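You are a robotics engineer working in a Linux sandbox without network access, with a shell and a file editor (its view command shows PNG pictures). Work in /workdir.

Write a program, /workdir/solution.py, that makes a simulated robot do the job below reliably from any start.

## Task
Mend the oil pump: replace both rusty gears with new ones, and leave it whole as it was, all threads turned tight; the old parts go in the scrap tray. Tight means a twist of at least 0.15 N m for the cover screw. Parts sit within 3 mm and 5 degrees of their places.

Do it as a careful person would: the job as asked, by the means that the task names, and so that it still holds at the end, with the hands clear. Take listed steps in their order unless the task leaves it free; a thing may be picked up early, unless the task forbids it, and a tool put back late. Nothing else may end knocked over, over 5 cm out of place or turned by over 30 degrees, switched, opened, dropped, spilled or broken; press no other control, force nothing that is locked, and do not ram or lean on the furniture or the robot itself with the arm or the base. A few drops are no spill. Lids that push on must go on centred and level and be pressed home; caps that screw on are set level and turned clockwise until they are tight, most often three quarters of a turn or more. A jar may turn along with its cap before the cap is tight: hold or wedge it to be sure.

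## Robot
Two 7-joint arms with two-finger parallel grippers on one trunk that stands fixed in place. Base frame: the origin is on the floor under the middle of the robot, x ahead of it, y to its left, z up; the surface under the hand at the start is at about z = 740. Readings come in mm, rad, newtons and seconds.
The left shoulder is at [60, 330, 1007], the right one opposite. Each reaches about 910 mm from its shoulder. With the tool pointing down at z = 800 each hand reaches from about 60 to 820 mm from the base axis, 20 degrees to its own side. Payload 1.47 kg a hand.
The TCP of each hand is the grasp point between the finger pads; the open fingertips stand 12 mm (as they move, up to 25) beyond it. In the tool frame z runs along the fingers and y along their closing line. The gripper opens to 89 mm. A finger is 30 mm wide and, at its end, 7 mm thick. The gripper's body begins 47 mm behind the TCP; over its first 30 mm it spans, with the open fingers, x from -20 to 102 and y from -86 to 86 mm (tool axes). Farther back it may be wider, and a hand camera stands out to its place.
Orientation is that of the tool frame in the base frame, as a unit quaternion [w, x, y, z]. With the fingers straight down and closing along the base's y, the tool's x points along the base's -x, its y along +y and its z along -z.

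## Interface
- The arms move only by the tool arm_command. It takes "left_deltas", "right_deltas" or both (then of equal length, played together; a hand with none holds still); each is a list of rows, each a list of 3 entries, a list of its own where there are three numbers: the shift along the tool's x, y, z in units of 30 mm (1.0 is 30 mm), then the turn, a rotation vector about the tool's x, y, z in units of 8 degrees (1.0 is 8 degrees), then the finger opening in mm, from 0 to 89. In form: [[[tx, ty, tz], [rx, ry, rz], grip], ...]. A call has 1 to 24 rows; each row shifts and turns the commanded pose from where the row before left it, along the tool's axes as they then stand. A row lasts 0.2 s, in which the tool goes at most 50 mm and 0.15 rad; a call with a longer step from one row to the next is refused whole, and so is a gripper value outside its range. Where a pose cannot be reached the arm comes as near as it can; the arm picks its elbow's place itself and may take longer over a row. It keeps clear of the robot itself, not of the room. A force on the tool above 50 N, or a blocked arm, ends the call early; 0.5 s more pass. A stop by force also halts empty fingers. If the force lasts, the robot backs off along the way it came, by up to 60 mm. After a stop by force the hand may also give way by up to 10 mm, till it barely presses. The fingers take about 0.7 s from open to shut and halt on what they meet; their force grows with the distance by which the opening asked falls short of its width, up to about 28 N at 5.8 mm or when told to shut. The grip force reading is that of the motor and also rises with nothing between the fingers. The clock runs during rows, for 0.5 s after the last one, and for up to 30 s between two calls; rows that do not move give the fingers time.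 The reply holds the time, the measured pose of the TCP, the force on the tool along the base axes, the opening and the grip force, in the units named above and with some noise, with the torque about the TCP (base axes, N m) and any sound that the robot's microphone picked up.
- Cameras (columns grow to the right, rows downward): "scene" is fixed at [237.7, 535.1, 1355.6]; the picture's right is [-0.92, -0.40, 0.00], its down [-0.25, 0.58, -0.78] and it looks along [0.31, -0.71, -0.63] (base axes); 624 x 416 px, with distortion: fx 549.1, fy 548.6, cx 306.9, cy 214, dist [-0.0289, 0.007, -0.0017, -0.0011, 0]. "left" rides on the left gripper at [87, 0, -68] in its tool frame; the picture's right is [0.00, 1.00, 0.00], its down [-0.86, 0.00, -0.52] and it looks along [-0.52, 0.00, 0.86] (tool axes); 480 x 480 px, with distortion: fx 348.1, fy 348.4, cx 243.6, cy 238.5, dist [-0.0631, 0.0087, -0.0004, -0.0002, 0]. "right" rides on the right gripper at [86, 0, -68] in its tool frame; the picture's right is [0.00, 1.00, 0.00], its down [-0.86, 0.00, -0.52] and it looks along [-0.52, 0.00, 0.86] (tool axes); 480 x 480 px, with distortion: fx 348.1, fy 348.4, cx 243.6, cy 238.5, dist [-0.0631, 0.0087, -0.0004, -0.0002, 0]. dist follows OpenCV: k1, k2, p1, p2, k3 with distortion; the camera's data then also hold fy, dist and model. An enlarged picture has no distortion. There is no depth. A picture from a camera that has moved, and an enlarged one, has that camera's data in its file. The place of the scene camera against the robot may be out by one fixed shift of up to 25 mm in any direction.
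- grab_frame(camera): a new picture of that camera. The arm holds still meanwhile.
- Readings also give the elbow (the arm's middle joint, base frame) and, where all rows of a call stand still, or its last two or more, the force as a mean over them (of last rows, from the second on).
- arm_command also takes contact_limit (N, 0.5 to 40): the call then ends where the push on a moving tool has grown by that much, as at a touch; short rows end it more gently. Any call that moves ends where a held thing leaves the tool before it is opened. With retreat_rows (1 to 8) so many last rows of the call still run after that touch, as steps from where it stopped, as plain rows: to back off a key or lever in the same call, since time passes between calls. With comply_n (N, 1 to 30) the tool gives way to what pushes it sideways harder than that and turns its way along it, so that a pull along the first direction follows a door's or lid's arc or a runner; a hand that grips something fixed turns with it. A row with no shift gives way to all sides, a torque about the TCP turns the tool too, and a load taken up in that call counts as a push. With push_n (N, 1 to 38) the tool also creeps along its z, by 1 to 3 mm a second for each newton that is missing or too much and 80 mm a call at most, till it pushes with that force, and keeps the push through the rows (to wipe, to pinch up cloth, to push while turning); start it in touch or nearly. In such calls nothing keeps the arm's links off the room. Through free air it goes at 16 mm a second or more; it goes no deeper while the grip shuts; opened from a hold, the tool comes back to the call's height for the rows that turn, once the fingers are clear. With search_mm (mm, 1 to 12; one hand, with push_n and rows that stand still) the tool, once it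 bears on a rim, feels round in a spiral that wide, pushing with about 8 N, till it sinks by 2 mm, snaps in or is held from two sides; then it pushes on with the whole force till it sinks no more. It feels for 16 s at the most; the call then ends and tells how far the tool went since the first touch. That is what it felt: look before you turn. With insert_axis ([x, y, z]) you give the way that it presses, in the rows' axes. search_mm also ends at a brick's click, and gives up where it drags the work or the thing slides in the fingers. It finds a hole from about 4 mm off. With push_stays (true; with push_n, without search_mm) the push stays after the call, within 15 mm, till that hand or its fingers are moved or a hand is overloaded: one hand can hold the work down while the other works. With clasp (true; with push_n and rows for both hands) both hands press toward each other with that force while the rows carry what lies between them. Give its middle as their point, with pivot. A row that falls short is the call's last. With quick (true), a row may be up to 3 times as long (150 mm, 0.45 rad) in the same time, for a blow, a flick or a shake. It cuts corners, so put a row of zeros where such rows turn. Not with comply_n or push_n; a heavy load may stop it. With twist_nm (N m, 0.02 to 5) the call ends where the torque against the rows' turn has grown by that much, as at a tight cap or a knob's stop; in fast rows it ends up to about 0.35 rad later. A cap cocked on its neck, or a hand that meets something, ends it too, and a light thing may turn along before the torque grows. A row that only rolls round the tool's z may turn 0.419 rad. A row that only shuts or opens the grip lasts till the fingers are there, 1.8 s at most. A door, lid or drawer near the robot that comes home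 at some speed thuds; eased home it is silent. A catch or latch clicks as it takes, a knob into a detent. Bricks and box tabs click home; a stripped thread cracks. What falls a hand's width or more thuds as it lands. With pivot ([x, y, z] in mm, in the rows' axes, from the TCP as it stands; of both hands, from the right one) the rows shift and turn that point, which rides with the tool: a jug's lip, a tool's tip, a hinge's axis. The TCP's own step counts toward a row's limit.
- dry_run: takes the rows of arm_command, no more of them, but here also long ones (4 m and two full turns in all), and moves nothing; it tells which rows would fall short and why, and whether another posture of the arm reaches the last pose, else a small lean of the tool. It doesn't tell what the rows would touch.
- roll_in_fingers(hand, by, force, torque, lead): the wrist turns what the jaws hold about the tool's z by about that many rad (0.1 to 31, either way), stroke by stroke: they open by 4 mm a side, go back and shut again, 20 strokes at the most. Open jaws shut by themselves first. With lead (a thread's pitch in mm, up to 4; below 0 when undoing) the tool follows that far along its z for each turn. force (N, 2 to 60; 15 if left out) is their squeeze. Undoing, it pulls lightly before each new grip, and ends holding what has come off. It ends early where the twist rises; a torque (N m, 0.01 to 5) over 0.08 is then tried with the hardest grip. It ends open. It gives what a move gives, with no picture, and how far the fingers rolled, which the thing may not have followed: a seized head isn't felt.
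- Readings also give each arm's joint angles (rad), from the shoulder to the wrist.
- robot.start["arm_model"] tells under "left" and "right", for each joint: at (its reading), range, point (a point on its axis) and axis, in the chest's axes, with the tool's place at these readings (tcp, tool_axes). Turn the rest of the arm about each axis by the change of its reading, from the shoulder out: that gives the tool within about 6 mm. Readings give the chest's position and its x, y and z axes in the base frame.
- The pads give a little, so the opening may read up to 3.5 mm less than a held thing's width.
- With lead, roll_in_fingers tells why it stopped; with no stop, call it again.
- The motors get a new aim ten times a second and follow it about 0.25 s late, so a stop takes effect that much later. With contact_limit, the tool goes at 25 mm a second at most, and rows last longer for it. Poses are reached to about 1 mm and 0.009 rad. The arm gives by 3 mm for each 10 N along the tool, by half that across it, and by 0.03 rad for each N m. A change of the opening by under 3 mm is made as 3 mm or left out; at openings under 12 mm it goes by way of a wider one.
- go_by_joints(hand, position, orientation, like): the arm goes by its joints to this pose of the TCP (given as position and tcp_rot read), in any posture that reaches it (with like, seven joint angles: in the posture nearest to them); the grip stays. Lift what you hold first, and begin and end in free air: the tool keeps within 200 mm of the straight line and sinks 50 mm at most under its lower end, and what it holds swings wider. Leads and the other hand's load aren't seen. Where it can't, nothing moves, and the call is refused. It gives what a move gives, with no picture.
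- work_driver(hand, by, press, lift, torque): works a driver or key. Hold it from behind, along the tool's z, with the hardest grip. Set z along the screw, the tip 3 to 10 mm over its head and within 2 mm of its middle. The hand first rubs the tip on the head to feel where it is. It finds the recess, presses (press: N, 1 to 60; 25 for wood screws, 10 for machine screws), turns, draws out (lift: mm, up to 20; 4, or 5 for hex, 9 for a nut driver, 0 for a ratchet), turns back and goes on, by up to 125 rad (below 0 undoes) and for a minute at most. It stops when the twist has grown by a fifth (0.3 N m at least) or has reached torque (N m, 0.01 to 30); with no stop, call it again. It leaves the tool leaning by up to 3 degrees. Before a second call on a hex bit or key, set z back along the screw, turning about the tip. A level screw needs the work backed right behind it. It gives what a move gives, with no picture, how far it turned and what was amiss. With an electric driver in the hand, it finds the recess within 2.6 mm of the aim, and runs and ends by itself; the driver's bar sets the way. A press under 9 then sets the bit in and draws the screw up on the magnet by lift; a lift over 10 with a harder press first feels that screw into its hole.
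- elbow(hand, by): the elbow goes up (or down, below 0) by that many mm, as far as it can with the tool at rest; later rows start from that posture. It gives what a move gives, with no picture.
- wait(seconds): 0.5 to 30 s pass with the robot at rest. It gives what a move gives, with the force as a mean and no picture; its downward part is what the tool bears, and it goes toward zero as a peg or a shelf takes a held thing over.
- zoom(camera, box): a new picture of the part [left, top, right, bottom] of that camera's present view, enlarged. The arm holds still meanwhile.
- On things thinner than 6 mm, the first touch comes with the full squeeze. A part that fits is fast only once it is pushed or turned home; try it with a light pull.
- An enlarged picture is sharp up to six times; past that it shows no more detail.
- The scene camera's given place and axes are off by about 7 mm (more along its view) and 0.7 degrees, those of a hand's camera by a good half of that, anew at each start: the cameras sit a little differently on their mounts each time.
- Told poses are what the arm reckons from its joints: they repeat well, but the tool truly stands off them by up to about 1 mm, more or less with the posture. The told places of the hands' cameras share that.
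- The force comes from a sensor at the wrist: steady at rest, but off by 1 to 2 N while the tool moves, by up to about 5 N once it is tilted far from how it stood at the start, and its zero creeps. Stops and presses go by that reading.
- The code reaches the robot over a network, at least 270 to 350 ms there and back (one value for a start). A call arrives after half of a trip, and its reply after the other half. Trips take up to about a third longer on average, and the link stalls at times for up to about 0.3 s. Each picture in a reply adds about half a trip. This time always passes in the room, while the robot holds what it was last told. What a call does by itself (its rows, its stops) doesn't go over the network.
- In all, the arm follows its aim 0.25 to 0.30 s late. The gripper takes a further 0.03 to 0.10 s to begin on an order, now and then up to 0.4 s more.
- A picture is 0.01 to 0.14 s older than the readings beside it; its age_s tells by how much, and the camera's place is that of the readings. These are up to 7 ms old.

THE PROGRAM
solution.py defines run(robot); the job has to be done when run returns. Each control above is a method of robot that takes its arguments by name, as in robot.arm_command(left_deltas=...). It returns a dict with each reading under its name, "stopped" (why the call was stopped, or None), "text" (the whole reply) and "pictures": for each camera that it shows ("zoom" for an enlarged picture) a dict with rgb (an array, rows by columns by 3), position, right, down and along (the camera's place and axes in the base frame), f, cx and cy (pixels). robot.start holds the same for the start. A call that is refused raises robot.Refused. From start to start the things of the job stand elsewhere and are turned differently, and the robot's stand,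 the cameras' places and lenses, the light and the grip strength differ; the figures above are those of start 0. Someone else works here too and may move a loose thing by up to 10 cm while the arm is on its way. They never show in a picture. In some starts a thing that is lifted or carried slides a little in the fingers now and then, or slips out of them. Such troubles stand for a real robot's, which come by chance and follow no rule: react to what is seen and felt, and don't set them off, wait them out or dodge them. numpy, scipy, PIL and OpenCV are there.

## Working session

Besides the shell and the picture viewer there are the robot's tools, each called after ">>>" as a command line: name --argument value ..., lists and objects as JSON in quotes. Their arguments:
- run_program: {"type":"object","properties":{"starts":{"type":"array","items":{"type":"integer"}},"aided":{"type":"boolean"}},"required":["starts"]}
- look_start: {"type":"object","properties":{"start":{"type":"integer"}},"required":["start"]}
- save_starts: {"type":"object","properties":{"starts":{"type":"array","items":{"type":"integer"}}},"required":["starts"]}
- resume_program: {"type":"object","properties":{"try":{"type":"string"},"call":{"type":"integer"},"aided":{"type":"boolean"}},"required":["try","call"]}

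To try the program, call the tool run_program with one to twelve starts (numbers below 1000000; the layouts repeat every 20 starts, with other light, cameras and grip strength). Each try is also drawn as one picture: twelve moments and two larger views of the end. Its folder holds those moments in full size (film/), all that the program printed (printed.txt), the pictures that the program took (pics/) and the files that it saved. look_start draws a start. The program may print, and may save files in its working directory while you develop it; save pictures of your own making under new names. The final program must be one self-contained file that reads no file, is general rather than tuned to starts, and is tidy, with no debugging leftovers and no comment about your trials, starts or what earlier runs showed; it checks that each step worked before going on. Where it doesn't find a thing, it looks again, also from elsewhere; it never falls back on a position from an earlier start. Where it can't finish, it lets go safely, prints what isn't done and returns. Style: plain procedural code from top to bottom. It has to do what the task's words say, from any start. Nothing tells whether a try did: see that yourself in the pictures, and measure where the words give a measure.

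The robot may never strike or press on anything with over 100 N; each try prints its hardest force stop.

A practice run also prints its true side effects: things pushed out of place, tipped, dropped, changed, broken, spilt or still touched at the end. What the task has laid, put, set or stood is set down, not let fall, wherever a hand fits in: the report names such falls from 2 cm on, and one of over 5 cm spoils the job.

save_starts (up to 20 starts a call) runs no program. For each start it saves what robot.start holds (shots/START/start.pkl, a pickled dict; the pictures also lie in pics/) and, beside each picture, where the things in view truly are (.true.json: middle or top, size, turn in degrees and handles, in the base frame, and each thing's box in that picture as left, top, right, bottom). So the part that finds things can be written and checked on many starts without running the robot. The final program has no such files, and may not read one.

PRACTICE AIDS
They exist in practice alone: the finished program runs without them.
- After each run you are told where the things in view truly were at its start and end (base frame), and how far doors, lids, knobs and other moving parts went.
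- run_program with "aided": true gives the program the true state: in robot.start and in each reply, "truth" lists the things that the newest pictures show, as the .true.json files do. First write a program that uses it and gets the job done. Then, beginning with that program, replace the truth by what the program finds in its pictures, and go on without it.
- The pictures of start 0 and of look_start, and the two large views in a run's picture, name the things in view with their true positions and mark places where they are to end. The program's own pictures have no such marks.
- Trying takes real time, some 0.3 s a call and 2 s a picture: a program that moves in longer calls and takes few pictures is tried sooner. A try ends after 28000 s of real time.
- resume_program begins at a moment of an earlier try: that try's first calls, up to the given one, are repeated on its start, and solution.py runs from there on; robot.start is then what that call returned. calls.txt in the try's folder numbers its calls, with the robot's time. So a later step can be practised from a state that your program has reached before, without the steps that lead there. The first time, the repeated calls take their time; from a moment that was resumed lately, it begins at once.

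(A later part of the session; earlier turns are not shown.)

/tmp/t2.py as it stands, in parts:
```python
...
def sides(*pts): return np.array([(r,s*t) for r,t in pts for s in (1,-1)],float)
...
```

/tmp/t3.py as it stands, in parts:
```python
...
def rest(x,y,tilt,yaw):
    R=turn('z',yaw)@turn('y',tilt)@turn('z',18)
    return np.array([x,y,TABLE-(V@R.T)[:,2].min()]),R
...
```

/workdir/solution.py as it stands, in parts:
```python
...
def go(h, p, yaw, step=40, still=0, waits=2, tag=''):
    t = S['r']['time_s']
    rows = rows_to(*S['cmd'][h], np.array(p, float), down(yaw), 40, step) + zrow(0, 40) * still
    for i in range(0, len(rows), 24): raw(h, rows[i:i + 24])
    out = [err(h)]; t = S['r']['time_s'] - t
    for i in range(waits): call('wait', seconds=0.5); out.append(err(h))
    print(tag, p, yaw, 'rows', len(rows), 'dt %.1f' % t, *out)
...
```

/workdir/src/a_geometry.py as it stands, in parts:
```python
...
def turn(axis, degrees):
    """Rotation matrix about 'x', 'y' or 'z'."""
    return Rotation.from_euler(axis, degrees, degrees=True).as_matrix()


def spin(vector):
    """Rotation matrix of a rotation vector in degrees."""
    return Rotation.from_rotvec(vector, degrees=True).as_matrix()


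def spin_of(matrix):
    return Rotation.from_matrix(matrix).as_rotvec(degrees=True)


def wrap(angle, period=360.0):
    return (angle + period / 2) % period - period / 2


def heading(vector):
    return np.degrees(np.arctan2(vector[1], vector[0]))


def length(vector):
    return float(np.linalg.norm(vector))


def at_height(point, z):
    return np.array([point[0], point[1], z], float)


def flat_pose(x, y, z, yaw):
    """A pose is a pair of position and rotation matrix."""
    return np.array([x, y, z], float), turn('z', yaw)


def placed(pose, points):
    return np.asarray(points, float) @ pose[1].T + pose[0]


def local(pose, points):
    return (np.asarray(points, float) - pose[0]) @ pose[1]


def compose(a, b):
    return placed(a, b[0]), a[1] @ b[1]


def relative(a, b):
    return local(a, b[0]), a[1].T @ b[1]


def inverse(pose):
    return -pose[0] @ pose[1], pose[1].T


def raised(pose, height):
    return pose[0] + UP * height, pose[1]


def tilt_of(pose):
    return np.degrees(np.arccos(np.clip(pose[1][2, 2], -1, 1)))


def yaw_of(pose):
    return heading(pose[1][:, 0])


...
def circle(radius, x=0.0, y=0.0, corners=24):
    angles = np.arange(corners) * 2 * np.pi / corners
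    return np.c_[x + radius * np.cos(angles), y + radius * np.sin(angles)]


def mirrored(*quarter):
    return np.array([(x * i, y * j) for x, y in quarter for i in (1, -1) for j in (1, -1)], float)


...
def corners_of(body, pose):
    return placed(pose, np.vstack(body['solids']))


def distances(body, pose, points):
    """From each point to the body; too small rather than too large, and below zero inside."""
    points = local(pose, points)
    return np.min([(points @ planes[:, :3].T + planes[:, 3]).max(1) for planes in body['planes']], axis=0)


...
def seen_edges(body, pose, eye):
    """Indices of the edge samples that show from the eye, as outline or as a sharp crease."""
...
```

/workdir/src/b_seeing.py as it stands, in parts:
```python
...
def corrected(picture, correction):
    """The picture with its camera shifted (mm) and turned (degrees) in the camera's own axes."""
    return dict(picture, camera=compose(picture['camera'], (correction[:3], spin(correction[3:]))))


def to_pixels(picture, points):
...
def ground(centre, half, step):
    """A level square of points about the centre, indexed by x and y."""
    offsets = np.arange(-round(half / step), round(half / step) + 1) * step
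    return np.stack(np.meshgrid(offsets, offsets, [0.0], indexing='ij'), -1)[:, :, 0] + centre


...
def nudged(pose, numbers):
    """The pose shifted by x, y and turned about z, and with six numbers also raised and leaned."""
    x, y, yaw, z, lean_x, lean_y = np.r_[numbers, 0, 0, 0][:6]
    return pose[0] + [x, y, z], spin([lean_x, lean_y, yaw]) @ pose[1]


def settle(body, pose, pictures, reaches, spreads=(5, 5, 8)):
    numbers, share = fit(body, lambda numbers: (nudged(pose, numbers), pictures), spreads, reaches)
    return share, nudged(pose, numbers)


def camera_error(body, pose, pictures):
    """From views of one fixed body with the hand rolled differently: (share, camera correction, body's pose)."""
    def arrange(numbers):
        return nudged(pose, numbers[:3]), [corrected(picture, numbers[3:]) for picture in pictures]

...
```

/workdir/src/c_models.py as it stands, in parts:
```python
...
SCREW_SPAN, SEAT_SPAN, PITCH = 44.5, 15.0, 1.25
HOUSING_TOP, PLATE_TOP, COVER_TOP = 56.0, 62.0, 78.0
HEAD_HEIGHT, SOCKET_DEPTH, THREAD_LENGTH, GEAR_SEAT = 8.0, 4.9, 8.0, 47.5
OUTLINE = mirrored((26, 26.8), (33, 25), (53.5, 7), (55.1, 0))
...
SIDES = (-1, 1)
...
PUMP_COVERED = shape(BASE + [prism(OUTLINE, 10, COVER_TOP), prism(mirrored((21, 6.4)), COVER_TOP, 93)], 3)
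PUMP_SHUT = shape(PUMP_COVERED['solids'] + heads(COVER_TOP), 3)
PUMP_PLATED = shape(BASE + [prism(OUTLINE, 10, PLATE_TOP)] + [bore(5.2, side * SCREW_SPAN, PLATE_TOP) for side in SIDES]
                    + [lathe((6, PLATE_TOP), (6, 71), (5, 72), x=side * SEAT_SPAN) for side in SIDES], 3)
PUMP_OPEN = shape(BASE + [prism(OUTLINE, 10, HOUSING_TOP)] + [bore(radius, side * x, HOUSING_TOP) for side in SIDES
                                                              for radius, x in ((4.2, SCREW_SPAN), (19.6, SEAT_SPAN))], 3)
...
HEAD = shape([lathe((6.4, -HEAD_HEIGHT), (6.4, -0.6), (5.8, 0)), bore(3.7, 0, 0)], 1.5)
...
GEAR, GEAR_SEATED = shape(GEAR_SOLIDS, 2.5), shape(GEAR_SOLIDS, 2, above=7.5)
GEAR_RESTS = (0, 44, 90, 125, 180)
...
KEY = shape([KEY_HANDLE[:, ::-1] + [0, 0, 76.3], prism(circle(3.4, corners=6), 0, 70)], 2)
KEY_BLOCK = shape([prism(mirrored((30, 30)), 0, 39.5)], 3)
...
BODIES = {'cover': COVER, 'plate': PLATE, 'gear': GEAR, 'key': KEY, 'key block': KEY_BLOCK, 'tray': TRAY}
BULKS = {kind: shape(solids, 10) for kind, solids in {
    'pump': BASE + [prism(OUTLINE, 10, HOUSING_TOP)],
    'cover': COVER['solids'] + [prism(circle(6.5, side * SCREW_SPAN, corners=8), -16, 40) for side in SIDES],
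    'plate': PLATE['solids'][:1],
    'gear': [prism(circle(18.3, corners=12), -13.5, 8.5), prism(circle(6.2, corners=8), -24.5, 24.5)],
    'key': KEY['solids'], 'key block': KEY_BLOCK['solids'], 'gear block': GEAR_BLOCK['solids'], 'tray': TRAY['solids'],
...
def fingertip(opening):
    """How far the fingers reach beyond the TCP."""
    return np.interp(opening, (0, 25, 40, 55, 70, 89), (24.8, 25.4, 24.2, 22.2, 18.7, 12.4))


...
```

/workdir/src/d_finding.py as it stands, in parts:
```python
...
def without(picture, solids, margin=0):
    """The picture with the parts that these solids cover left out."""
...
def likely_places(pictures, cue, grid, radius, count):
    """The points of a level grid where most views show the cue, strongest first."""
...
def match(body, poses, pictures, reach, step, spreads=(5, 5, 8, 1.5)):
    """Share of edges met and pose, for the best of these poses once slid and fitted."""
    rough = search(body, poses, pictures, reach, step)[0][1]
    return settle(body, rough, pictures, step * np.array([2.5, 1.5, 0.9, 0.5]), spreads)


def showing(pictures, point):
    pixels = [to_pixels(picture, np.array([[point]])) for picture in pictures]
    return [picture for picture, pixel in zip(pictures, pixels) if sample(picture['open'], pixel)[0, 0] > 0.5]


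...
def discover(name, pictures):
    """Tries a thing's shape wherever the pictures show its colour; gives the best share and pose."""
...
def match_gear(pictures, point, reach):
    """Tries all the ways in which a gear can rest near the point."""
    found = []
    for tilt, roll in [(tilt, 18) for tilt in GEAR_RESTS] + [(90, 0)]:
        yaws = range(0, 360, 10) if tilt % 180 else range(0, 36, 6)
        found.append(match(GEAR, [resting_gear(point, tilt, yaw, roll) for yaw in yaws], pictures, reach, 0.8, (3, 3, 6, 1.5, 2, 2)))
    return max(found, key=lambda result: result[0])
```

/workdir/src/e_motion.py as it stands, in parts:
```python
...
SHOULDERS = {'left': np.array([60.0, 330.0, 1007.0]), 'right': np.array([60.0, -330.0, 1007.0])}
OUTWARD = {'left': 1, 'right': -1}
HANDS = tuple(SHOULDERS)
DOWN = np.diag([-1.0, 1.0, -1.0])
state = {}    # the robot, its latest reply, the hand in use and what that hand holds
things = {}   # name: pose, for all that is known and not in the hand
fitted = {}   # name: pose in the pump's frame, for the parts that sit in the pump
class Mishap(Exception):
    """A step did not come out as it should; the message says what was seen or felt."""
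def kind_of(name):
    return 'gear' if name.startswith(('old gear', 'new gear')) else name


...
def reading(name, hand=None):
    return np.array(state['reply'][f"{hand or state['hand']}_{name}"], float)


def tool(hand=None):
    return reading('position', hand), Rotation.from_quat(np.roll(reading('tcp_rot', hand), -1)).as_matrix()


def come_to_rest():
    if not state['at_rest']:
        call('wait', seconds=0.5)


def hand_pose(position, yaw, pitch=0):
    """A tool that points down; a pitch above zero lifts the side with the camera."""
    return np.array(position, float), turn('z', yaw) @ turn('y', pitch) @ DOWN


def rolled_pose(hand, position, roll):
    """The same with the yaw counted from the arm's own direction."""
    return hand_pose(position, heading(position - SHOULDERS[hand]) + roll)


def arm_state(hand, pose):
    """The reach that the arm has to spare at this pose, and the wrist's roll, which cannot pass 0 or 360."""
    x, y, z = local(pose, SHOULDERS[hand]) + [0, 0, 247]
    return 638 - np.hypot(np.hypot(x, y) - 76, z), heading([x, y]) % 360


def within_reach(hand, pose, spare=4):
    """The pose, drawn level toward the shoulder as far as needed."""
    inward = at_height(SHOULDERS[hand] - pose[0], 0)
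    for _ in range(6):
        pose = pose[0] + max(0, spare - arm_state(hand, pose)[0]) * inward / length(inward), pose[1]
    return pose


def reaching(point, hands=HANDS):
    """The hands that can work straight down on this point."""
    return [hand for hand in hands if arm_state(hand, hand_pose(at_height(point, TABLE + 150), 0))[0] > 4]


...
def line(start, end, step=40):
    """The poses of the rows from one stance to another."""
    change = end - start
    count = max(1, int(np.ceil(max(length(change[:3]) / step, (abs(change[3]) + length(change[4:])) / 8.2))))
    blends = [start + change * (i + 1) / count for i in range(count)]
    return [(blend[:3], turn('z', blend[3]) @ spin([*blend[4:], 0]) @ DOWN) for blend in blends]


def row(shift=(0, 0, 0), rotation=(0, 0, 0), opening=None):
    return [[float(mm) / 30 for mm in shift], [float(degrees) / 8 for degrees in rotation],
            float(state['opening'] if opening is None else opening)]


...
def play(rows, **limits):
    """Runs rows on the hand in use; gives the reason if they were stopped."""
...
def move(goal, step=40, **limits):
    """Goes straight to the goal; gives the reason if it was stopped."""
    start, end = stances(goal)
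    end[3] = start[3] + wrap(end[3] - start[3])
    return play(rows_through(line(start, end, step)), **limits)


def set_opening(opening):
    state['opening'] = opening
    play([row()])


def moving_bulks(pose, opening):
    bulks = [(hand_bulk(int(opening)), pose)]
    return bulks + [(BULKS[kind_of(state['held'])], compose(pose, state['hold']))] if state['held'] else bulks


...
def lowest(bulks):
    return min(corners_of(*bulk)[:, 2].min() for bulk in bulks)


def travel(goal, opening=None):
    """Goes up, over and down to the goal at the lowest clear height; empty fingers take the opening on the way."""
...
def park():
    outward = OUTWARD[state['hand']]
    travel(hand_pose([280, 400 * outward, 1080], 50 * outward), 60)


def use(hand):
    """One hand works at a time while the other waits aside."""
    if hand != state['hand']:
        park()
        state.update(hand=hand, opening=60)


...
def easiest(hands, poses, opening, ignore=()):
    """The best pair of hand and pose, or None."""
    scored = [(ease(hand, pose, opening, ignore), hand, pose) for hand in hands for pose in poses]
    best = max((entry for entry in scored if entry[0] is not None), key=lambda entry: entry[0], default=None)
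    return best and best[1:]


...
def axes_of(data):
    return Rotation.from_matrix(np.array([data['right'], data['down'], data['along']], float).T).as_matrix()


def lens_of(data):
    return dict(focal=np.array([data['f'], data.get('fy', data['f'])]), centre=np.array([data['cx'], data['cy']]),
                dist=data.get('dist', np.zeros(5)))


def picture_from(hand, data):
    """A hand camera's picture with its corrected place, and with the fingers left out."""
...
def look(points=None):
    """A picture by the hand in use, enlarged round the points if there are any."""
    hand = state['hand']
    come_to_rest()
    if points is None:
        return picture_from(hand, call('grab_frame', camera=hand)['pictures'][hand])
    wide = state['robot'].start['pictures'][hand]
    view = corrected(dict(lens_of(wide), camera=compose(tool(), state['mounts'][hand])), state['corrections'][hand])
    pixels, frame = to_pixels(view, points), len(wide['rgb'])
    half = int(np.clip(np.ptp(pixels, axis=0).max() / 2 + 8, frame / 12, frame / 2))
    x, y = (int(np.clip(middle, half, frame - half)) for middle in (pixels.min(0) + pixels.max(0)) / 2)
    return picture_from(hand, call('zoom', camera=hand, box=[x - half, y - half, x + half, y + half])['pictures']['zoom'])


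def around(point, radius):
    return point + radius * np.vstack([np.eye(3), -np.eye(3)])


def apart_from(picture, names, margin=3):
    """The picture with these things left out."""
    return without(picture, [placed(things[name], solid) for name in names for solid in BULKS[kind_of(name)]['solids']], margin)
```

```bash
cd /workdir && cat > src/f_handling.py <<'EOF'


# ---------------------------------------------------------------- keeping track of things

def pump_point(x, z):
    return placed(things['pump'], [x, 0, z])


def place_pump(pose):
    things['pump'] = at_height(pose[0], TABLE), pose[1]
    things.update({name: compose(things['pump'], seat) for name, seat in fitted.items()})


def past_load(picture):
    """The picture with what the hand holds left out."""
    if not state['held']:
        return picture
    kind, pose = kind_of(state['held']), compose(picture['tool'], state['hold'])
    return without(picture, [placed(pose, solid) for solid in BULKS[kind]['solids']], 4)


def measure_pump(picture):
    """The arm's own errors change with its posture, so the pump is measured anew before each fine move."""
    body = PUMP_COVERED if 'cover' in fitted else PUMP_PLATED if 'plate' in fitted else PUMP_OPEN
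    share, pose = match(body, [things['pump']], [past_load(picture)], 5, 1, (3, 3, 1, 1.5))
    if share < 0.3:
        raise Mishap('the pump does not look as it should')
    place_pump(pose)


def measure_hold(*pictures):
    """Measures how the held thing sits in the fingers; it may have slid."""
    kind, hold = kind_of(state['held']), state['hold']

    def slid(numbers):
        return hold[0] + numbers[:3], spin(numbers[3:]) @ hold[1]

    numbers, share = fit(BODIES[kind], lambda numbers: (compose(pictures[0]['tool'], slid(numbers)), pictures),
                         (2, 0.7, 5, 0.5, 2, 5 if kind == 'gear' else 1), (4, 2.5, 1.5, 0.8, 0.5))
    if share > 0.3:
        state['hold'] = slid(numbers)


def measure_loose(name, picture):
    """Checks that a loose thing still is where it was seen, and measures its place exactly."""
    kind, known = kind_of(name), things[name]
    step, spreads = (0.8, (3, 3, 6, 1.5, 2, 2)) if kind == 'gear' else (1, (3, 3, 3, 1.5))
    share, pose = match(BODIES[kind], [nudged(known, [0, 0, yaw]) for yaw in (0, -4, 4)], [past_load(picture)], 7, step, spreads)
    if share < 0.45:
        state['astray'].add(name)
        raise Mishap(f'the {name} is no longer where it was')
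    things[name] = nudged(known, [*(pose[0] - known[0])[:2], spin_of(pose[1] @ known[1].T)[2]])


def go_over(point, height):
    """Yields twice, with the hand over the point and its camera on two different sides."""
    hands = reaching(point) or [max(HANDS, key=lambda hand: arm_state(hand, hand_pose(point, 0))[0])]
    use(state['hand'] if state['hand'] in hands or state['held'] else hands[0])
    hand = state['hand']
    near_end = 1 if arm_state(hand, tool())[1] < 180 else -1
    for roll in (35, 110):
        pose = rolled_pose(hand, at_height(point, TABLE + height), near_end * roll)
        travel(within_reach(hand, pose, 12), None if state['held'] else 80)
        yield


def inspect_gear(name, point):
    """Looks closely at a place; notes how the gear rests there, if it does."""
    pictures = [look(around(at_height(point, TABLE + 22), 40)) for _ in go_over(point, 132)]
    share, pose = match_gear(pictures, at_height(point, TABLE), 16)
    if share > 0.45:
        things[name] = raised(pose, TABLE - corners_of(GEAR, pose)[:, 2].min())
    return share > 0.45


def match_key(pictures):
    """Notes the key if it stands in its block."""
    block = things['key block'][0]
    poses = [flat_pose(*block[:2], TABLE + KEY_DEPTH, yaw) for yaw in range(-180, 0, 8)]
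    share, pose = match(KEY, poses, pictures, 8, 1.5)
    if share > 0.35:
        things['key'] = at_height(pose[0], TABLE + KEY_DEPTH), pose[1]
    return share > 0.35


def seek(name):
    """Looks round for a thing that was moved or has slipped away, each time from another place."""
    names = [name] if name != 'key' else ['key', 'key block']
    last = things[names[-1]]
    centre = last[0] + [(0, 0, 0), (-90, 0, 0), (0, 120, 0), (0, -120, 0)][state['searches'] % 4]
    state['searches'] += 1
    others = [other for other in things if other not in names and other not in state['astray']]
    pictures = [apart_from(past_load(look()), others) for _ in go_over(centre, 290)]
    if kind_of(name) == 'gear':
        points = likely_places(pictures, metal_cue, ground(at_height(centre, TABLE + 22), 150, 2), 18, 3)
        found = any(inspect_gear(name, point) for point in points)
    else:
        period = 90 if names[-1] == 'key block' else 180
        poses = [flat_pose(*centre[:2], TABLE, yaw_of(last) + yaw) for yaw in range(-period // 2, period // 2, 5)]
        share, pose = match(BODIES[names[-1]], poses, pictures, 140, 2)
        found = share > 0.45
        if found:
            things[names[-1]] = at_height(pose[0], TABLE), pose[1]
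            found = name != 'key' or match_key(pictures)
    if not found:
        raise Mishap(f'the {name} is not to be seen')
    state['astray'].discard(name)
    state['searches'] = 0


# ---------------------------------------------------------------- taking and putting

def upright_grips(name):
    """The grips by which a thing can be fitted, as groups of (opening, width, tool poses), best group first."""
    kind, pose = kind_of(name), things[name]
    if kind == 'gear':
        poses = [hand_pose(placed(pose, [0, 0, 36]), yaw) for yaw in range(0, 360, 15)]
        return [(28, 12, poses)] if tilt_of(pose) < 12 else []
    if kind == 'key':
        return [(40, 16, [hand_pose(placed(pose, [0, 0, 69.5]), yaw_of(pose) + half) for half in (0, 180)])]
    height = 26 if kind == 'cover' else 23.4 + 0.6 * state['tries'] if name in fitted else 23
    return [(opening, 54, [hand_pose(placed(pose, [x, 0, height]), yaw_of(pose) + half) for x in shifts for half in (0, 180)])
            for opening, shifts in ((70, [0]), (62, [0]), (62, [-14, 14]))]


def pitches_for(axis, tilts):
    """The pitches of the tool that bring an axis, given in the tool's frame, to one of these tilts."""
    x, _, z = DOWN @ axis
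    pitches = {round(wrap(side * tilt - heading([z, x])), 1) for tilt in tilts for side in SIDES}
    return [pitch for pitch in pitches if -27 < pitch < 52]


def body_grips(name):
    """Grips across a gear's teeth; in the first groups the wrist can then tip it to its next rest."""
    pose = things[name]
    tilt, middle = tilt_of(pose), placed(pose, [0, 0, -2.5])
    next_rest = max([rest for rest in GEAR_RESTS if rest < tilt - 15], default=0)

    def grips(opening, width, yaws, tipping):
        rotations = [hand_pose(middle, heading(pose[1][:, 2]) + yaw, pitch)[1] for yaw in yaws for pitch in range(-24, 49, 8)]
        return opening, width, [(middle + rotation @ [shift, 0, 7 - fingertip(width)], rotation)
                                for rotation in rotations for shift in (0, -5, 5)
                                if not tipping or pitches_for(rotation.T @ pose[1][:, 2], [next_rest])]

    if not 15 < tilt < 165:
        return [grips(opening, 35, range(0, 360, 20), True) for opening in (56, 46)]
    groups = [grips(56, 35, (0, 180), True), grips(46, 35, (0, 180), True), grips(46, 35, (0, 180), False),
              grips(56, 35, (-20, 20, 160, 200), False)]
    return groups + [grips(62, 51, (-90, 90), False)] * (abs(tilt - 90) < 15)


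def choose_grip(name, hands, groups):
    """The hand, tool pose, opening and width from the first group that has room, or None."""
    for opening, width, poses in groups:
        choice = easiest(hands, poses, opening, (name, 'pump') if name in fitted else (name,))
        if choice:
            return *choice, opening, width
    return None


def take(name, choice):
    """Looks again from just above, grips, and lifts while feeling for resistance."""
    if not choice:
        raise Mishap(f'no hand has room to take the {name}')
    hand, grip, opening, width = choice
    use(hand)
    planned = things[name]
    outline = corners_of(BULKS[kind_of(name)], planned)
    hover = max(30, outline[:, 2].max() + 10 - lowest(moving_bulks(grip, opening)))
    travel(raised(grip, hover), opening)
    if name in fitted:
        measure_pump(look(around(pump_point(0, HOUSING_TOP), 60)))
    else:
        measure_loose(name, look(outline))
    grip = compose(things[name], relative(planned, grip))
    if length((grip[0] - tool()[0])[:2]) > 1.5:
        move(raised(grip, hover))
        come_to_rest()
    trouble = None
    if move(grip, 5, contact_limit=4) and tool()[0][2] > grip[0][2] + 2.5:
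        trouble = 'the fingers met something on the way down'
    else:
        set_opening(0)
        gripped, hold = reading('width'), relative(tool(), things[name])
        if abs(gripped - width) > 5:
            trouble = f'the fingers shut to {gripped:.0f} mm'
        elif move(raised(tool(), 36), contact_limit=10) or reading('width') < gripped - 6:
            trouble = 'it did not come up'
            move(grip, 3, contact_limit=4)
    if trouble:
        set_opening(opening)
        move(raised(tool(), hover))
        if name not in fitted:
            state['astray'].add(name)
            state['failed'].append(grip)
        raise Mishap(f'could not take the {name}: {trouble}')
    state.update(held=name, hold=(hold[0] * [1, 0, 1], hold[1]), width=gripped, release=opening)
    del things[name]
    fitted.pop(name, None)


def holding_at(pose):
    """The tool pose that puts the held thing at this pose."""
    return compose(pose, inverse(state['hold']))


def let_go():
    name, state['held'] = state['held'], None
    things[name] = compose(tool(), state['hold'])
    set_opening(state['release'])


def standing_at(point, rotation):
    """The pose with this rotation of the tool in which the held thing rests on the point."""
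    thing = point, rotation @ state['hold'][1]
    return holding_at(raised(thing, point[2] - corners_of(BODIES[kind_of(state['held'])], thing)[:, 2].min()))


def rest_on(goal):
    """Lowers the held thing until it is felt to stand, and only then lets go."""
    move(raised(goal, 9))
    touched = move(raised(goal, -6), 2.5, contact_limit=3)
    if not touched or tool()[0][2] > goal[0][2] + 7:
        move(raised(goal, 40))
        state['failed'].append(raised(goal, 1))
        raise Mishap(f"the {state['held']} did not come to rest at the height of its place")
    let_go()


def free_spots(hands):
    """Bare places of the bench round the pump that the hand in use and one of these can reach, roomiest first."""
    spots = (ground(things['pump'][0] + [0, 0, 3], 260, 20)).reshape(-1, 3)
    spots = spots[abs(spots[:, 0] - things['pump'][0][0] + 50) < 135]
    spots = np.array([spot for spot in spots if reaching(spot, hands) and reaching(spot, [state['hand']])])
    space = np.min([distances(BULKS[kind_of(name)], pose, spots) for name, pose in things.items()], axis=0)
    stretch = np.min([np.linalg.norm((spots - SHOULDERS[hand])[:, :2], axis=1) for hand in hands], axis=0)
    score = space.clip(0, 100) - 0.2 * (stretch - 600).clip(0) - 0.08 * np.linalg.norm(spots - tool()[0], axis=1)
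    return [at_height(spot, TABLE) for spot in spots[np.argsort(-score)[:14]]]


def set_down(hands):
    """Puts the held thing on a free spot within reach of these hands, a gear as upright as the wrist allows."""
    name, spots = state['held'], free_spots(hands)
    axis = state['hold'][1][:, 2]
    rests = GEAR_RESTS if kind_of(name) == 'gear' else (0,)
    options = [pitches_for(axis, [rest]) for rest in rests] if abs(axis[1]) < 0.7 else [[0]]
    for pitches in options:
        poses = [raised(standing_at(spot, hand_pose(spot, yaw, pitch)[1]), 1)
                 for spot in spots for yaw in range(0, 360, 30) for pitch in pitches]
        choice = easiest([state['hand']], poses, state['release'])
        if choice:
            break
    else:
        raise Mishap(f'there is no room to set the {name} down')
    spot = at_height(compose(choice[1], state['hold'])[0], TABLE)
    travel(raised(choice[1], 30))
    measure_hold(look(corners_of(BODIES[kind_of(name)], compose(tool(), state['hold']))))
    rest_on(standing_at(spot, choice[1][1]))
    if kind_of(name) != 'gear':
        things[name] = flat_pose(*things[name][0][:2], TABLE, yaw_of(things[name]))
    elif not inspect_gear(name, spot):
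        state['astray'].add(name)
        raise Mishap(f'the {name} did not stay where it was put')


def stand(name, hands):
    """Regrasps a thing until it rests upright where one of these hands can take it; gives that grip."""
    for _ in range(6):
        if state['held'] != name:
            choice = choose_grip(name, hands, upright_grips(name))
            if choice:
                return choice
            loose_gear = kind_of(name) == 'gear' and name not in fitted
            take(name, choose_grip(name, HANDS, upright_grips(name) + (body_grips(name) if loose_gear else [])))
        set_down(hands)
    raise Mishap(f'the {name} will not stand upright')


def fetch(name, hands):
    """Ends with the thing held upright in one of these hands."""
    if state['held'] != name or state['hand'] not in hands or state['hold'][1][2, 2] > -0.98 or state['width'] > 20 > state['release'] - 38:
        take(name, stand(name, hands))


def press_home(goal, slack, force, twists=(0,)):
    """Lowers the tool to the goal; where the held thing lands on a rim, lifts it and tries close by."""
    offsets = [np.r_[spot, twist] for spots in ([(0, 0)], circle(1, corners=6)) for twist in twists for spot in spots]
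    move(raised(goal, tool()[0][2] - goal[0][2] - 3))
    come_to_rest()
    move(raised(goal, -2.5), 2, contact_limit=force)
    for before, after in zip(offsets, offsets[1:]):
        if tool()[0][2] < goal[0][2] + slack:
            break
        move(nudged(tool(), [*(after - before), 3]), 2)
        move(raised(tool(), goal[0][2] - 2.5 - tool()[0][2]), 2, contact_limit=force)
    if tool()[0][2] > goal[0][2] + slack:
        move(raised(tool(), 30), 10)
        raise Mishap(f"the {state['held']} does not go in")
EOF
cat > src/g_job.py <<'EOF'


# ---------------------------------------------------------------- the job

OLD_GEARS = {-1: 'old gear 1', 1: 'old gear 2'}
NEW_GEARS = {-1: 'new gear 1', 1: 'new gear 2'}
SEATS = {'plate': flat_pose(0, 0, HOUSING_TOP, 0), 'cover': flat_pose(0, 0, PLATE_TOP, 0)}
STROKE, TIGHT = 300, 0.3


def begin(robot):
    start = robot.start
    things.clear()
    fitted.clear()
    state.update(robot=robot, reply=start, at_rest=True, hand='left', opening=89, held=None, astray=set(), searches=0,
                 corrections={hand: np.zeros(6) for hand in HANDS}, overview=[], rises={side: 0 for side in SIDES})
    state['mounts'] = {hand: relative(tool(hand), (start['pictures'][hand]['position'], axes_of(start['pictures'][hand])))
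                       for hand in HANDS}
    state['first looks'] = [picture_from(hand, start['pictures'][hand]) for hand in HANDS]


def find_pump():
    pictures = state['first looks']
    if state['tries']:
        use(HANDS[state['tries'] % 2])
        outward = OUTWARD[state['hand']]
        travel(rolled_pose(state['hand'], np.array([330 + 30 * state['tries'], 40 * state['tries'] * outward, 1090]), 30 * outward), 89)
        pictures = [look()]
    share, pose = discover('pump', pictures)
    if share < 0.33:
        raise Mishap('the pump is not to be seen')
    fitted.update(SEATS)
    fitted.update({name: flat_pose(side * SEAT_SPAN, 0, GEAR_SEAT, 0) for side, name in OLD_GEARS.items()})
    place_pump(pose)
    state['worker'] = max(HANDS, key=lambda hand: arm_state(hand, hand_pose(pose[0], 0))[0])
    state['sockets'] = {side: yaw_of(pose) + 90 for side in SIDES}
    if not state['tries']:
        state.update(hand=state['worker'], opening=89)


def calibrate(worker):
    """Measures how a hand's camera really sits, from views of the pump with the wrist rolled differently."""
    hand = state['worker'] if worker else next(hand for hand in HANDS if hand != state['worker'])
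    use(hand)
    state['corrections'][hand] = np.zeros(6)
    middle, pictures = pump_point(0, 50), []
    for back, height, roll, half in ((40, 240, 50, 95), (0, 165, 290, 110), (0, 165, 170, 110), (0, 165, 50, 110)):
        pose = rolled_pose(hand, at_height(middle, TABLE + height + 12 * state['tries']) - [back, 0, 0], roll * OUTWARD[hand])
        travel(within_reach(hand, pose, 18), 89)
        pictures.append(look(around(middle, half)))
    share, correction, pose = camera_error(PUMP_SHUT, things['pump'], pictures)
    if share < 0.5:
        raise Mishap(f'the views of the pump by the {hand} camera do not agree')
    state['corrections'][hand] = correction
    place_pump(pose)
    view_bench()


def view_bench():
    """Two pictures from high up of the side of the bench that lies before the hand in use."""
    hand = state['hand']
    aside = (130 if hand == 'left' else -200) * (1, 0.3, 1.6)[state['tries'] // 2 % 3]
    for back in (0, 150):
        pose = rolled_pose(hand, at_height(things['pump'][0] + [-back, aside, 0], TABLE + 350), 25 * OUTWARD[hand])
        travel(within_reach(hand, pose, 25), 89)
        state['overview'].append(look())


def find_things():
    if state['tries']:
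        use(HANDS[state['tries'] % 2])
        view_bench()
    for name in ('tray', 'gear block', 'key block', 'leaflet'):
        if name not in things:
            share, pose = discover(name, [apart_from(picture, things) for picture in state['overview']])
            if share > 0.42:
                things[name] = at_height(pose[0], TABLE), pose[1]
    if 'key block' in things and 'key' not in things:
        match_key(showing(state['overview'], things['key block'][0] + 85 * UP))
    needed = ('tray', 'key') + ('gear block', 'leaflet') * (state['tries'] < 2)
    missing = [name for name in needed if name not in things]
    if missing:
        raise Mishap(f"the {' and the '.join(missing)} cannot be seen")


def find_new_gear(name):
    if state['tries']:
        use(HANDS[state['tries'] % 2])
        view_bench()
    pictures = [apart_from(picture, things, 4) for picture in state['overview'][-4:]]
    grid = ground(things['pump'][0] + [-40, -60, 22], 260 + 25 * state['tries'], 2)
    for point in likely_places(pictures, metal_cue, grid, 18, 3):
        if inspect_gear(name, point):
            return
    raise Mishap(f'the {name} is not to be seen')


def stand_new_gear(name):
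    stand(name, [state['worker']])


def enter_socket(side, roll):
    """Measures the key and the screw's head from just above and sets the key in; gives the tool's height at a tight screw."""
    fetch('key', [state['worker']])
    top = pump_point(side * SCREW_SPAN, COVER_TOP + HEAD_HEIGHT + state['rises'][side])
    yaw = heading(top - SHOULDERS[state['hand']]) + roll
    rotation = hand_pose(top, yaw + wrap(state['sockets'][side] - yaw, 60))[1]
    travel((top + 18 * UP - rotation @ state['hold'][0], rotation))
    whole = look(np.vstack([around(top, 35), corners_of(KEY, compose(tool(), state['hold']))]))
    close = look(around(top + 6 * UP, 16))
    measure_hold(whole, close)
    measure_pump(whole)
    home = pump_point(side * SCREW_SPAN, COVER_TOP + HEAD_HEIGHT)
    poses = [flat_pose(*(home + rise * UP), 0) for rise in {state['rises'][side], 0, 4, 8, 12, 16}]
    share, head = max((settle(HEAD, pose, [past_load(close)], (1.5, 1, 0.6, 0.4), (0.6, 0.6, 1, 1)) for pose in poses),
                      key=lambda result: result[0])
    if share < 0.3:
        raise Mishap('the head of the screw is not to be seen')
    press_home((head[0] - SOCKET_DEPTH * UP - rotation @ state['hold'][0], rotation), 2.3, 5, (0, 20, -20))
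    return (home - rotation @ state['hold'][0])[2] - SOCKET_DEPTH


def roll_rows(degrees, pace=23.5):
    """Rows that turn the tool anticlockwise, seen from above."""
    count = int(np.ceil(abs(degrees) / pace))
    return [row(rotation=(0, 0, -degrees / count)) for _ in range(count)]


def leave_socket(side, height):
    state['sockets'][side] = yaw_of((None, tool()[1] @ DOWN))
    play([row((0, 0, -height)), row()])


def next_bite(side, way):
    """Draws the key out after a stroke, turns it back and sets it in again; gives how far the head has risen."""
    seat = tool()[0][2]
    play(roll_rows(-2 * way) + [row((0, 0, -7.5)), row()] + roll_rows(-way * STROKE))
    state['sockets'][side] = yaw_of((None, tool()[1] @ DOWN))
    if not move(raised(tool(), -12), 2.5, contact_limit=4) or tool()[0][2] > seat + 2.5:
        play([row((0, 0, -12))])
        raise Mishap('the key did not go back into the screw')


def undo_screw(side):
    floor = enter_socket(side, 60)
    state['rises'][side] = tool()[0][2] - floor
    start, turned = state['rises'][side], 0
    while turned < (THREAD_LENGTH - start) / PITCH * 360 + 330:
        sweep = 182 + STROKE / 2 - arm_state(state['hand'], tool())[1]
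        if play([row((0, 0, -1))] + roll_rows(sweep), twist_nm=1.5):
            leave_socket(side, 12)
            raise Mishap('the screw does not turn')
        turned += sweep
        next_bite(side, 1)
        state['rises'][side] = tool()[0][2] - floor
    leave_socket(side, 15)
    if state['rises'][side] < THREAD_LENGTH - 1.5:
        raise Mishap(f"the screw has come up by only {state['rises'][side]:.1f} mm")


def twist_felt():
    """The torque with which the screw resists a clockwise turn."""
    call('wait', seconds=0.5)
    return float(reading('wrist_torque')[2]) - state['torque zero']


def tighten_screw(side):
    floor = enter_socket(side, 300)
    state['torque zero'] = 0
    state['torque zero'] = twist_felt()
    start = state['rises'][side] = tool()[0][2] - floor
    for stroke in range(14):
        sweep = 178 - STROKE / 2 - arm_state(state['hand'], tool())[1]
        pace = 23.5 if state['rises'][side] > 2.6 else 9
        play([row((0, 0, 0.8))] + roll_rows(sweep, pace), twist_nm=TIGHT - 0.05)
        twist = twist_felt()
        for _ in range(8):
            if not 0.1 < twist < TIGHT:
                break
            play(roll_rows(-5))
            twist = twist_felt()
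        tight = twist >= TIGHT
        for _ in range(12):
            if twist < 0.07:
                break
            play(roll_rows(max(2, 30 * twist), 6))
            twist = twist_felt()
        if tight:
            leave_socket(side, 15)
            if state['rises'][side] > 2.6:
                raise Mishap('the screw binds before it is home')
            return
        next_bite(side, -1)
        state['rises'][side] = tool()[0][2] - floor
        if stroke == 3 and state['rises'][side] > start - 1.5:
            break
    leave_socket(side, 15)
    raise Mishap('the screw does not go down')


def stow_key():
    fetch('key', [state['worker']])

    def goal():
        return holding_at(flat_pose(*things['key block'][0][:2], TABLE + KEY_DEPTH, state['key yaw']))

    travel(raised(goal(), 50))
    picture = look(np.vstack([corners_of(KEY_BLOCK, things['key block']), corners_of(KEY, compose(tool(), state['hold']))]))
    measure_hold(picture)
    measure_loose('key block', picture)
    press_home(goal(), 7, 4)
    let_go()
    things['key'] = flat_pose(*things['key block'][0][:2], TABLE + KEY_DEPTH, state['key yaw'])


def take_key():
    state['key yaw'] = yaw_of(things['key'])
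    fetch('key', [state['worker']])


def lay_aside(name):
    fetch(name, [state['worker']])
    set_down([state['worker']])


def seated_gear(picture, side):
    """The share of edges met, and the pose in the pump's frame, of the gear in one of the seats."""
    poses = [compose(things['pump'], flat_pose(side * SEAT_SPAN, 0, GEAR_SEAT + rise, yaw))
             for yaw in range(0, 36, 4) for rise in (0,)]
    share, pose = match(GEAR_SEATED, poses, [picture], 1, 0.5, (0.5, 0.5, 5, 3))
    return share, relative(things['pump'], pose)


def note_old_gears():
    """Looks how the old gears mesh, so that the new ones can be set the same way."""
    yaw = yaw_of(things['pump'])
    travel(easiest([state['hand']], [hand_pose(pump_point(0, 130), yaw + half) for half in (0, 180)], 40)[1], 40)
    picture = look(around(pump_point(0, HOUSING_TOP), 55))
    measure_pump(picture)
    share, pose = seated_gear(picture, -1)
    if share < 0.3:
        raise Mishap('the old gears are not to be seen')
    state['mesh'] = yaw_of(pose)


def scrap(name):
    fetch(name, reaching(things['tray'][0]) or HANDS)

    def goal():
        spots = [placed(things['tray'], [x, y, 4]) for x, y in mirrored((25, 18))]
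        poses = [standing_at(spot, hand_pose(spot, yaw)[1]) for spot in spots for yaw in range(0, 360, 30)]
        choice = easiest([state['hand']], poses, state['release'], ['tray'])
        if not choice:
            raise Mishap('there is no room in the tray')
        return choice[1]

    planned, tray = goal(), things['tray']
    travel(raised(planned, 45))
    picture = look()
    measure_hold(picture)
    measure_loose('tray', picture)
    spot = placed(things['tray'], at_height(local(tray, compose(planned, state['hold'])[0]), 4))
    rest_on(standing_at(spot, planned[1]))


def put_in(name, seats, hover):
    """Sets the held part into the pump at the handiest of these seats and checks that it sits."""
    def goal(seat):
        return holding_at(compose(things['pump'], seat))

    roll = arm_state(state['hand'], tool())[1]
    seat = min(seats, key=lambda seat: abs(wrap(yaw_of(goal(seat)) - yaw_of(things['pump']), 180))
               + abs(arm_state(state['hand'], goal(seat))[1] - roll) / 100)
    travel(raised(goal(seat), hover))
    picture = look(around(pump_point(0, HOUSING_TOP + 15), 62))
    measure_hold(picture)
    measure_pump(picture)
    press_home(goal(seat), 5.5, 8)
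    let_go()
    fitted[name] = seat
    move(raised(tool(), 45), 20)
    picture = look(around(pump_point(0, HOUSING_TOP + 10), 58))
    measure_pump(picture)
    body = GEAR_SEATED if kind_of(name) == 'gear' else BODIES[name]
    share, pose = settle(body, things[name], [picture], (4, 2.5, 1.5, 0.8, 0.5), (0.7, 0.7, 5, 3, 1, 1))
    fitted[name] = relative(things['pump'], pose)
    if share < 0.3 or length(pose[0] - things[name][0]) > 2.5 or tilt_of(pose) > 4:
        raise Mishap(f'the {name} does not sit as it should')


def fit_gear(side):
    fetch(NEW_GEARS[side], reaching(pump_point(side * SEAT_SPAN, 0)))
    phase = state['mesh'] if side < 0 else 18 - yaw_of(fitted[NEW_GEARS[-1]])
    put_in(NEW_GEARS[side], [flat_pose(side * SEAT_SPAN, 0, GEAR_SEAT, phase + 36 * tooth) for tooth in range(10)], 42)


def fit_lid(name):
    fetch(name, [state['worker']])
    put_in(name, [SEATS[name]], 30)


def attempt(step, *arguments):
    """Runs a step until it has worked; before each try it finds whatever has gone astray."""
    state['failed'] = []
    for tries in range(7):
        state['tries'] = tries
        try:
            for name in sorted(state['astray']):
                seek(name)
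            step(*arguments)
            return True
        except (Mishap, state['robot'].Refused) as mishap:
            print(f'Setback: {mishap}.')
    return False


def clear_hands():
    if state['held'] == 'key':
        stow_key()
    elif state['held']:
        set_down([state['hand']])
    park()


def run(robot):
    begin(robot)
    steps = [('find the pump', find_pump),
             ("check the helping hand's camera", calibrate, False),
             ("check the working hand's camera", calibrate, True),
             ('find the tray and the key', find_things)]
    for name in NEW_GEARS.values():
        steps += [(f'find {name}', find_new_gear, name)]
    for name in NEW_GEARS.values():
        steps += [(f'stand {name} upright', stand_new_gear, name)]
    steps += [('take the key', take_key),
              ('undo the first screw', undo_screw, -1),
              ('undo the second screw', undo_screw, 1),
              ('put the key back', stow_key),
              ('take the cover off', lay_aside, 'cover'),
              ('take the wear plate off', lay_aside, 'plate'),
              ('look at the old gears', note_old_gears),
              ('put the first old gear in the tray', scrap, OLD_GEARS[-1]),
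              ('put the second old gear in the tray', scrap, OLD_GEARS[1]),
              ('fit the first new gear', fit_gear, -1),
              ('fit the second new gear', fit_gear, 1),
              ('fit the wear plate', fit_lid, 'plate'),
              ('fit the cover', fit_lid, 'cover'),
              ('take the key again', take_key),
              ('tighten the first screw', tighten_screw, -1),
              ('tighten the second screw', tighten_screw, 1),
              ('put the key away', stow_key)]
    while steps and attempt(*steps[0][1:]):
        steps.pop(0)
    state['astray'].clear()
    attempt(clear_hands)
    print('Not done: ' + '; '.join(step[0] for step in steps) + '.' if steps else 'The pump is mended.')
EOF
python3 - <<'EOF'
p='/workdir/src/c_models.py'
s=open(p).read()
s=s.replace("HEAD_HEIGHT, SOCKET_DEPTH, THREAD_LENGTH, GEAR_SEAT = 8.0, 4.9, 8.0, 47.5","HEAD_HEIGHT, SOCKET_DEPTH, THREAD_LENGTH = 8.0, 4.9, 8.0\nGEAR_SEAT, KEY_DEPTH = 48.0, 5.5")
open(p,'w').write(s)
p='/workdir/src/f_handling.py'
s=open(p).read()
s=s.replace("""    if state['held'] != name or state['hand'] not in hands or state['hold'][1][2, 2] > -0.98 or state['width'] > 20 > state['release'] - 38:
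        take(name, stand(name, hands))
""","""    by_teeth = kind_of(name) == 'gear' and state['width'] > 20
    if state['held'] != name or state['hand'] not in hands or by_teeth:
        take(name, stand(name, hands))
""")
open(p,'w').write(s)
p='/workdir/src/g_job.py'
s=open(p).read()
s=s.replace("held=None, astray","held=None, width=0, astray")
open(p,'w').write(s)
EOF
cat > dev/wrap.py <<'EOF'


# ================================================================ DEV WRAPPER (not part of the final program)
import pickle as _pk, time as _tm, os as _os, traceback as _tb, base64 as _b64, zlib as _zl
np.set_printoptions(suppress=True, linewidth=220, precision=1)
_D = dict(n=0, pics=0, step=0, t0=_tm.time(), truth=None)
RESUME = None
STOP_AFTER = None
#CONFIG


def _log(*a):
    print('%6.1f #%d' % (state['reply']['time_s'], _D['n']), *a, flush=True)


def _ps(p):
    return '%s yaw %.1f tilt %.1f' % (np.round(p[0], 1).tolist(), yaw_of(p), tilt_of(p))


def _tr(names):
    return [(t['name'], t['centre'], t['yaw'], t['tilt']) for t in _D['truth'] or [] if 'centre' in t and any(n in t['name'] for n in names)]


_call = call
def call(control, **a):
    r = _call(control, **a)
    _D['n'] += 1
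    if r.get('truth'): _D['truth'] = r['truth']
    if control in ('arm_command', 'wait'):
        h = state['hand']; rows = a.get(h + '_deltas', [])
        lim = {k: v for k, v in a.items() if not k.endswith('deltas')}
        extra = [l for l in r['text'].split('\n') if not l.startswith(('left', 'right', 'chest', 'time_s', 'stopped'))]
        with open('moves.txt', 'a') as f:
            f.write('%6.1f #%d %s %s rows %d %s p %s roll %.1f lean %.1f F %s T %s w %.1f gf %.0f | %s | %s\n' % (
                r['time_s'], _D['n'], h, control[:4], len(rows), lim or '', r[h + '_position'], arm_state(h, tool())[1], 180 - tilt_of(tool()),
                r[h + '_ft_force'], r[h + '_wrist_torque'], r[h + '_width'], r[h + '_gripper_force'], (r['stopped'] or '')[:110], ' '.join(extra)[:200]))
        if any('sound' in l or 'heard' in l for l in extra): _log('   SOUND', ' '.join(extra)[:200])
        if r['stopped'] and 'as much as was asked' not in r['stopped']: _log('   STOP', r['stopped'][:200])
    return r


def _overlay(p, items):
    im = (p['image'] * 160 * (0.6 + 0.4 * p['open'][..., None])).clip(0, 255).astype(np.uint8)
    im = cv2.resize(im, None, fx=1.5, fy=1.5, interpolation=cv2.INTER_CUBIC)
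    for body, pose in items:
        i = seen_edges(body, pose, p['camera'][0])
        a, b = [(to_pixels(p, placed(pose, body['points'][i] + s * body['steps'][i])) + 0.5) * 1.5 - 0.5 for s in (-0.2, 0.2)]
        for q, r in zip(a, b): cv2.line(im, tuple(int(x) for x in q * 16), tuple(int(x) for x in r * 16), (0, 255, 0), 1, cv2.LINE_AA, 4)
    return im[..., ::-1]


def _dump(tag, body, pose, pictures, share):
    for p in pictures[-2:]:
        cv2.imwrite('f%03d_%s_%02d.jpg' % (p.get('id', 0), tag.replace(' ', ''), share * 100), _overlay(p, [(body, pose)]))


_look = look
def look(points=None):
    p = _look(points)
    _D['pics'] += 1; p['id'] = _D['pics']
    _pk.dump(dict(p, image=(p['image'] * 160).round().astype(np.uint8), open=p['open'].astype(np.uint8), truth=_D['truth'], things=dict(things), fitted=dict(fitted),
                  held=state['held'], hold=state.get('hold')), open('p%03d.pkl' % p['id'], 'wb'))
    return p


def _name(body):
    return next((k for k, v in globals().items() if v is body), '?')


_fit = fit
def fit(body, arrange, spreads, reaches, numbers=None):
    n, s = _fit(body, arrange, spreads, reaches, numbers)
    _D.setdefault('fits', []).append((s, body, *arrange(n), n))
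    return n, s


def _spy(name, truths=()):
    f = globals()[name]
    def g(*a, **k):
        outer = _D.get('fits', []); _D['fits'] = []; t = _tm.time()
        try:
            return f(*a, **k)
        finally:
            fits = _D['fits']; _D['fits'] = outer
            if fits:
                s, body, pose, pics, n = max(fits, key=lambda x: x[0]) if name != 'camera_error' else fits[-1]
                _log('  ', name, a[0] if isinstance(a[0], str) else '', _name(body), 'pic', [p.get('id') for p in pics], 'share %.2f' % s, _ps(pose), 'n', np.round(n, 2).tolist() if name in ('measure_hold', 'camera_error') else '',
                     [(round(tilt_of(x[2])), round(float(x[0]), 2)) for x in fits] if name == 'match_gear' else '', '%.1fs' % (_tm.time() - t))
                if _D['truth']:
                    near = sorted(_tr(['']), key=lambda t: length(np.array(t[1]) - pose[0]))[:2]
                    _log('        truth', near)
                _dump(_name(body), body, pose, pics, s)
    globals()[name] = g


for _n in ('measure_pump', 'measure_hold', 'measure_loose', 'match_gear', 'match_key', 'discover', 'camera_error', 'seated_gear', 'seek', 'enter_socket', 'put_in'):
    _spy(_n)


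def _trace(name, show):
    f = globals()[name]
    def g(*a, **k):
        r = f(*a, **k)
        _log('  ', name, show(r, *a))
        return r
    globals()[name] = g


_trace('take', lambda r, name, c: '%s by %s opening %d w %.1f lean %.0f hold %s' % (name, c[0], c[2], state['width'], 180 - tilt_of(c[1]), np.round(state['hold'][0], 1)))
_trace('rest_on', lambda r, goal: 'at %s dz %.1f lean %.0f' % (np.round(goal[0]), tool()[0][2] - goal[0][2], 180 - tilt_of(goal)))
_trace('next_bite', lambda r, *a: 'z %.1f F %s' % (tool()[0][2], reading('ft_force')))
_trace('twist_felt', lambda r: '%.2f roll %.1f w %.1f' % (r, arm_state(state['hand'], tool())[1], reading('width')))
_press_home = press_home
def press_home(goal, *a):
    n = _D['n']
    try: _press_home(goal, *a)
    finally: _log('   press_home', state['held'], 'calls', _D['n'] - n, 'off', np.round(tool()[0] - goal[0], 1), 'lean %.1f' % (180 - tilt_of(goal)), 'F', reading('ft_force'))


def _save(tag):
    keep = {k: v for k, v in state.items() if k not in ('robot', 'first looks', 'reply') and (k != 'overview' or _D['step'] < 6)}
    _pk.dump((keep, dict(things), dict(fitted), {k: _D[k] for k in ('n', 'pics', 'step')}), open('ck_%s.pkl' % tag, 'wb'))


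class _Halt(BaseException): pass


_attempt = attempt
def attempt(step, *a):
    if RESUME and _D['step'] < _D['from']:
        _D['step'] += 1
        return True
    if STOP_AFTER is not None and _D['step'] > STOP_AFTER: raise _Halt()
    _save('%02d' % _D['step'])
    _log('== step', _D['step'], step.__name__, a, 'real %.0f' % (_tm.time() - _D['t0']))
    ok = _attempt(step, *a)
    if not ok and HALT_ON_FAIL: raise _Halt()
    _D['step'] += 1
    return ok


_begin = begin
def begin(robot):
    if not RESUME: return _begin(robot)
    keep, th, ft, d = _pk.loads(_zl.decompress(_b64.b64decode(RESUME)))
    state.update(keep, robot=robot, reply=robot.start); things.update(th); fitted.update(ft)
    _D.update(n=d['n'], pics=d['pics'] + 100); _D['from'] = d['step']
    call('wait', seconds=0.5)
    #PATCH


_run = run
def run(robot):
    try:
        _run(robot)
    except _Halt:
        print('HALT')
    except Exception:
        print(_tb.format_exc())
    _save('end')
    _log('END real %.0f' % (_tm.time() - _D['t0']))
EOF
cat > dev/build.py <<'EOF'
"""build.py final | dev [resume=path/ck.pkl] [stop=N] [halt=0] [patch=code]"""
import sys, glob, base64, zlib
src = ''.join(open(f).read() for f in sorted(glob.glob('/workdir/src/*.py')))
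if sys.argv[1] == 'dev':
    o = dict(a.split('=', 1) for a in sys.argv[2:])
    cfg = 'HALT_ON_FAIL = %s\n' % o.get('halt', '1')
    if 'resume' in o: cfg += 'RESUME = %r\n' % base64.b64encode(zlib.compress(open(o['resume'], 'rb').read())).decode()
    if 'stop' in o: cfg += 'STOP_AFTER = %s\n' % o['stop']
    src += open('/workdir/dev/wrap.py').read().replace('#CONFIG', cfg).replace('#PATCH', o.get('patch', ''))
open('/workdir/solution.py', 'w').write(src)
compile(src, 'solution.py', 'exec'); print(len(src.split('\n')), 'lines')
EOF
python3 - <<'EOF'
p='/workdir/src/e_motion.py'
s=open(p).read()
s=s.replace("""    wide = state['robot'].start['pictures'][hand]
    view = corrected(dict(lens_of(wide), camera=compose(tool(), state['mounts'][hand])), state['corrections'][hand])
    pixels, frame = to_pixels(view, points), len(wide['rgb'])
""","""    view = dict(state['lenses'][hand], camera=compose(tool(), state['mounts'][hand]))
    pixels, frame = to_pixels(corrected(view, state['corrections'][hand]), points), view['frame']
""")
s=s.replace("dist=data.get('dist', np.zeros(5)))","dist=data.get('dist', np.zeros(5)), frame=len(data['rgb']))")
open(p,'w').write(s)
p='/workdir/src/g_job.py'
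s=open(p).read()
s=s.replace("    state['first looks'] =","    state['lenses'] = {hand: lens_of(start['pictures'][hand]) for hand in HANDS}\n    state['first looks'] =")
open(p,'w').write(s)
EOF
python3 dev/build.py dev
```

```text
1552 lines
```

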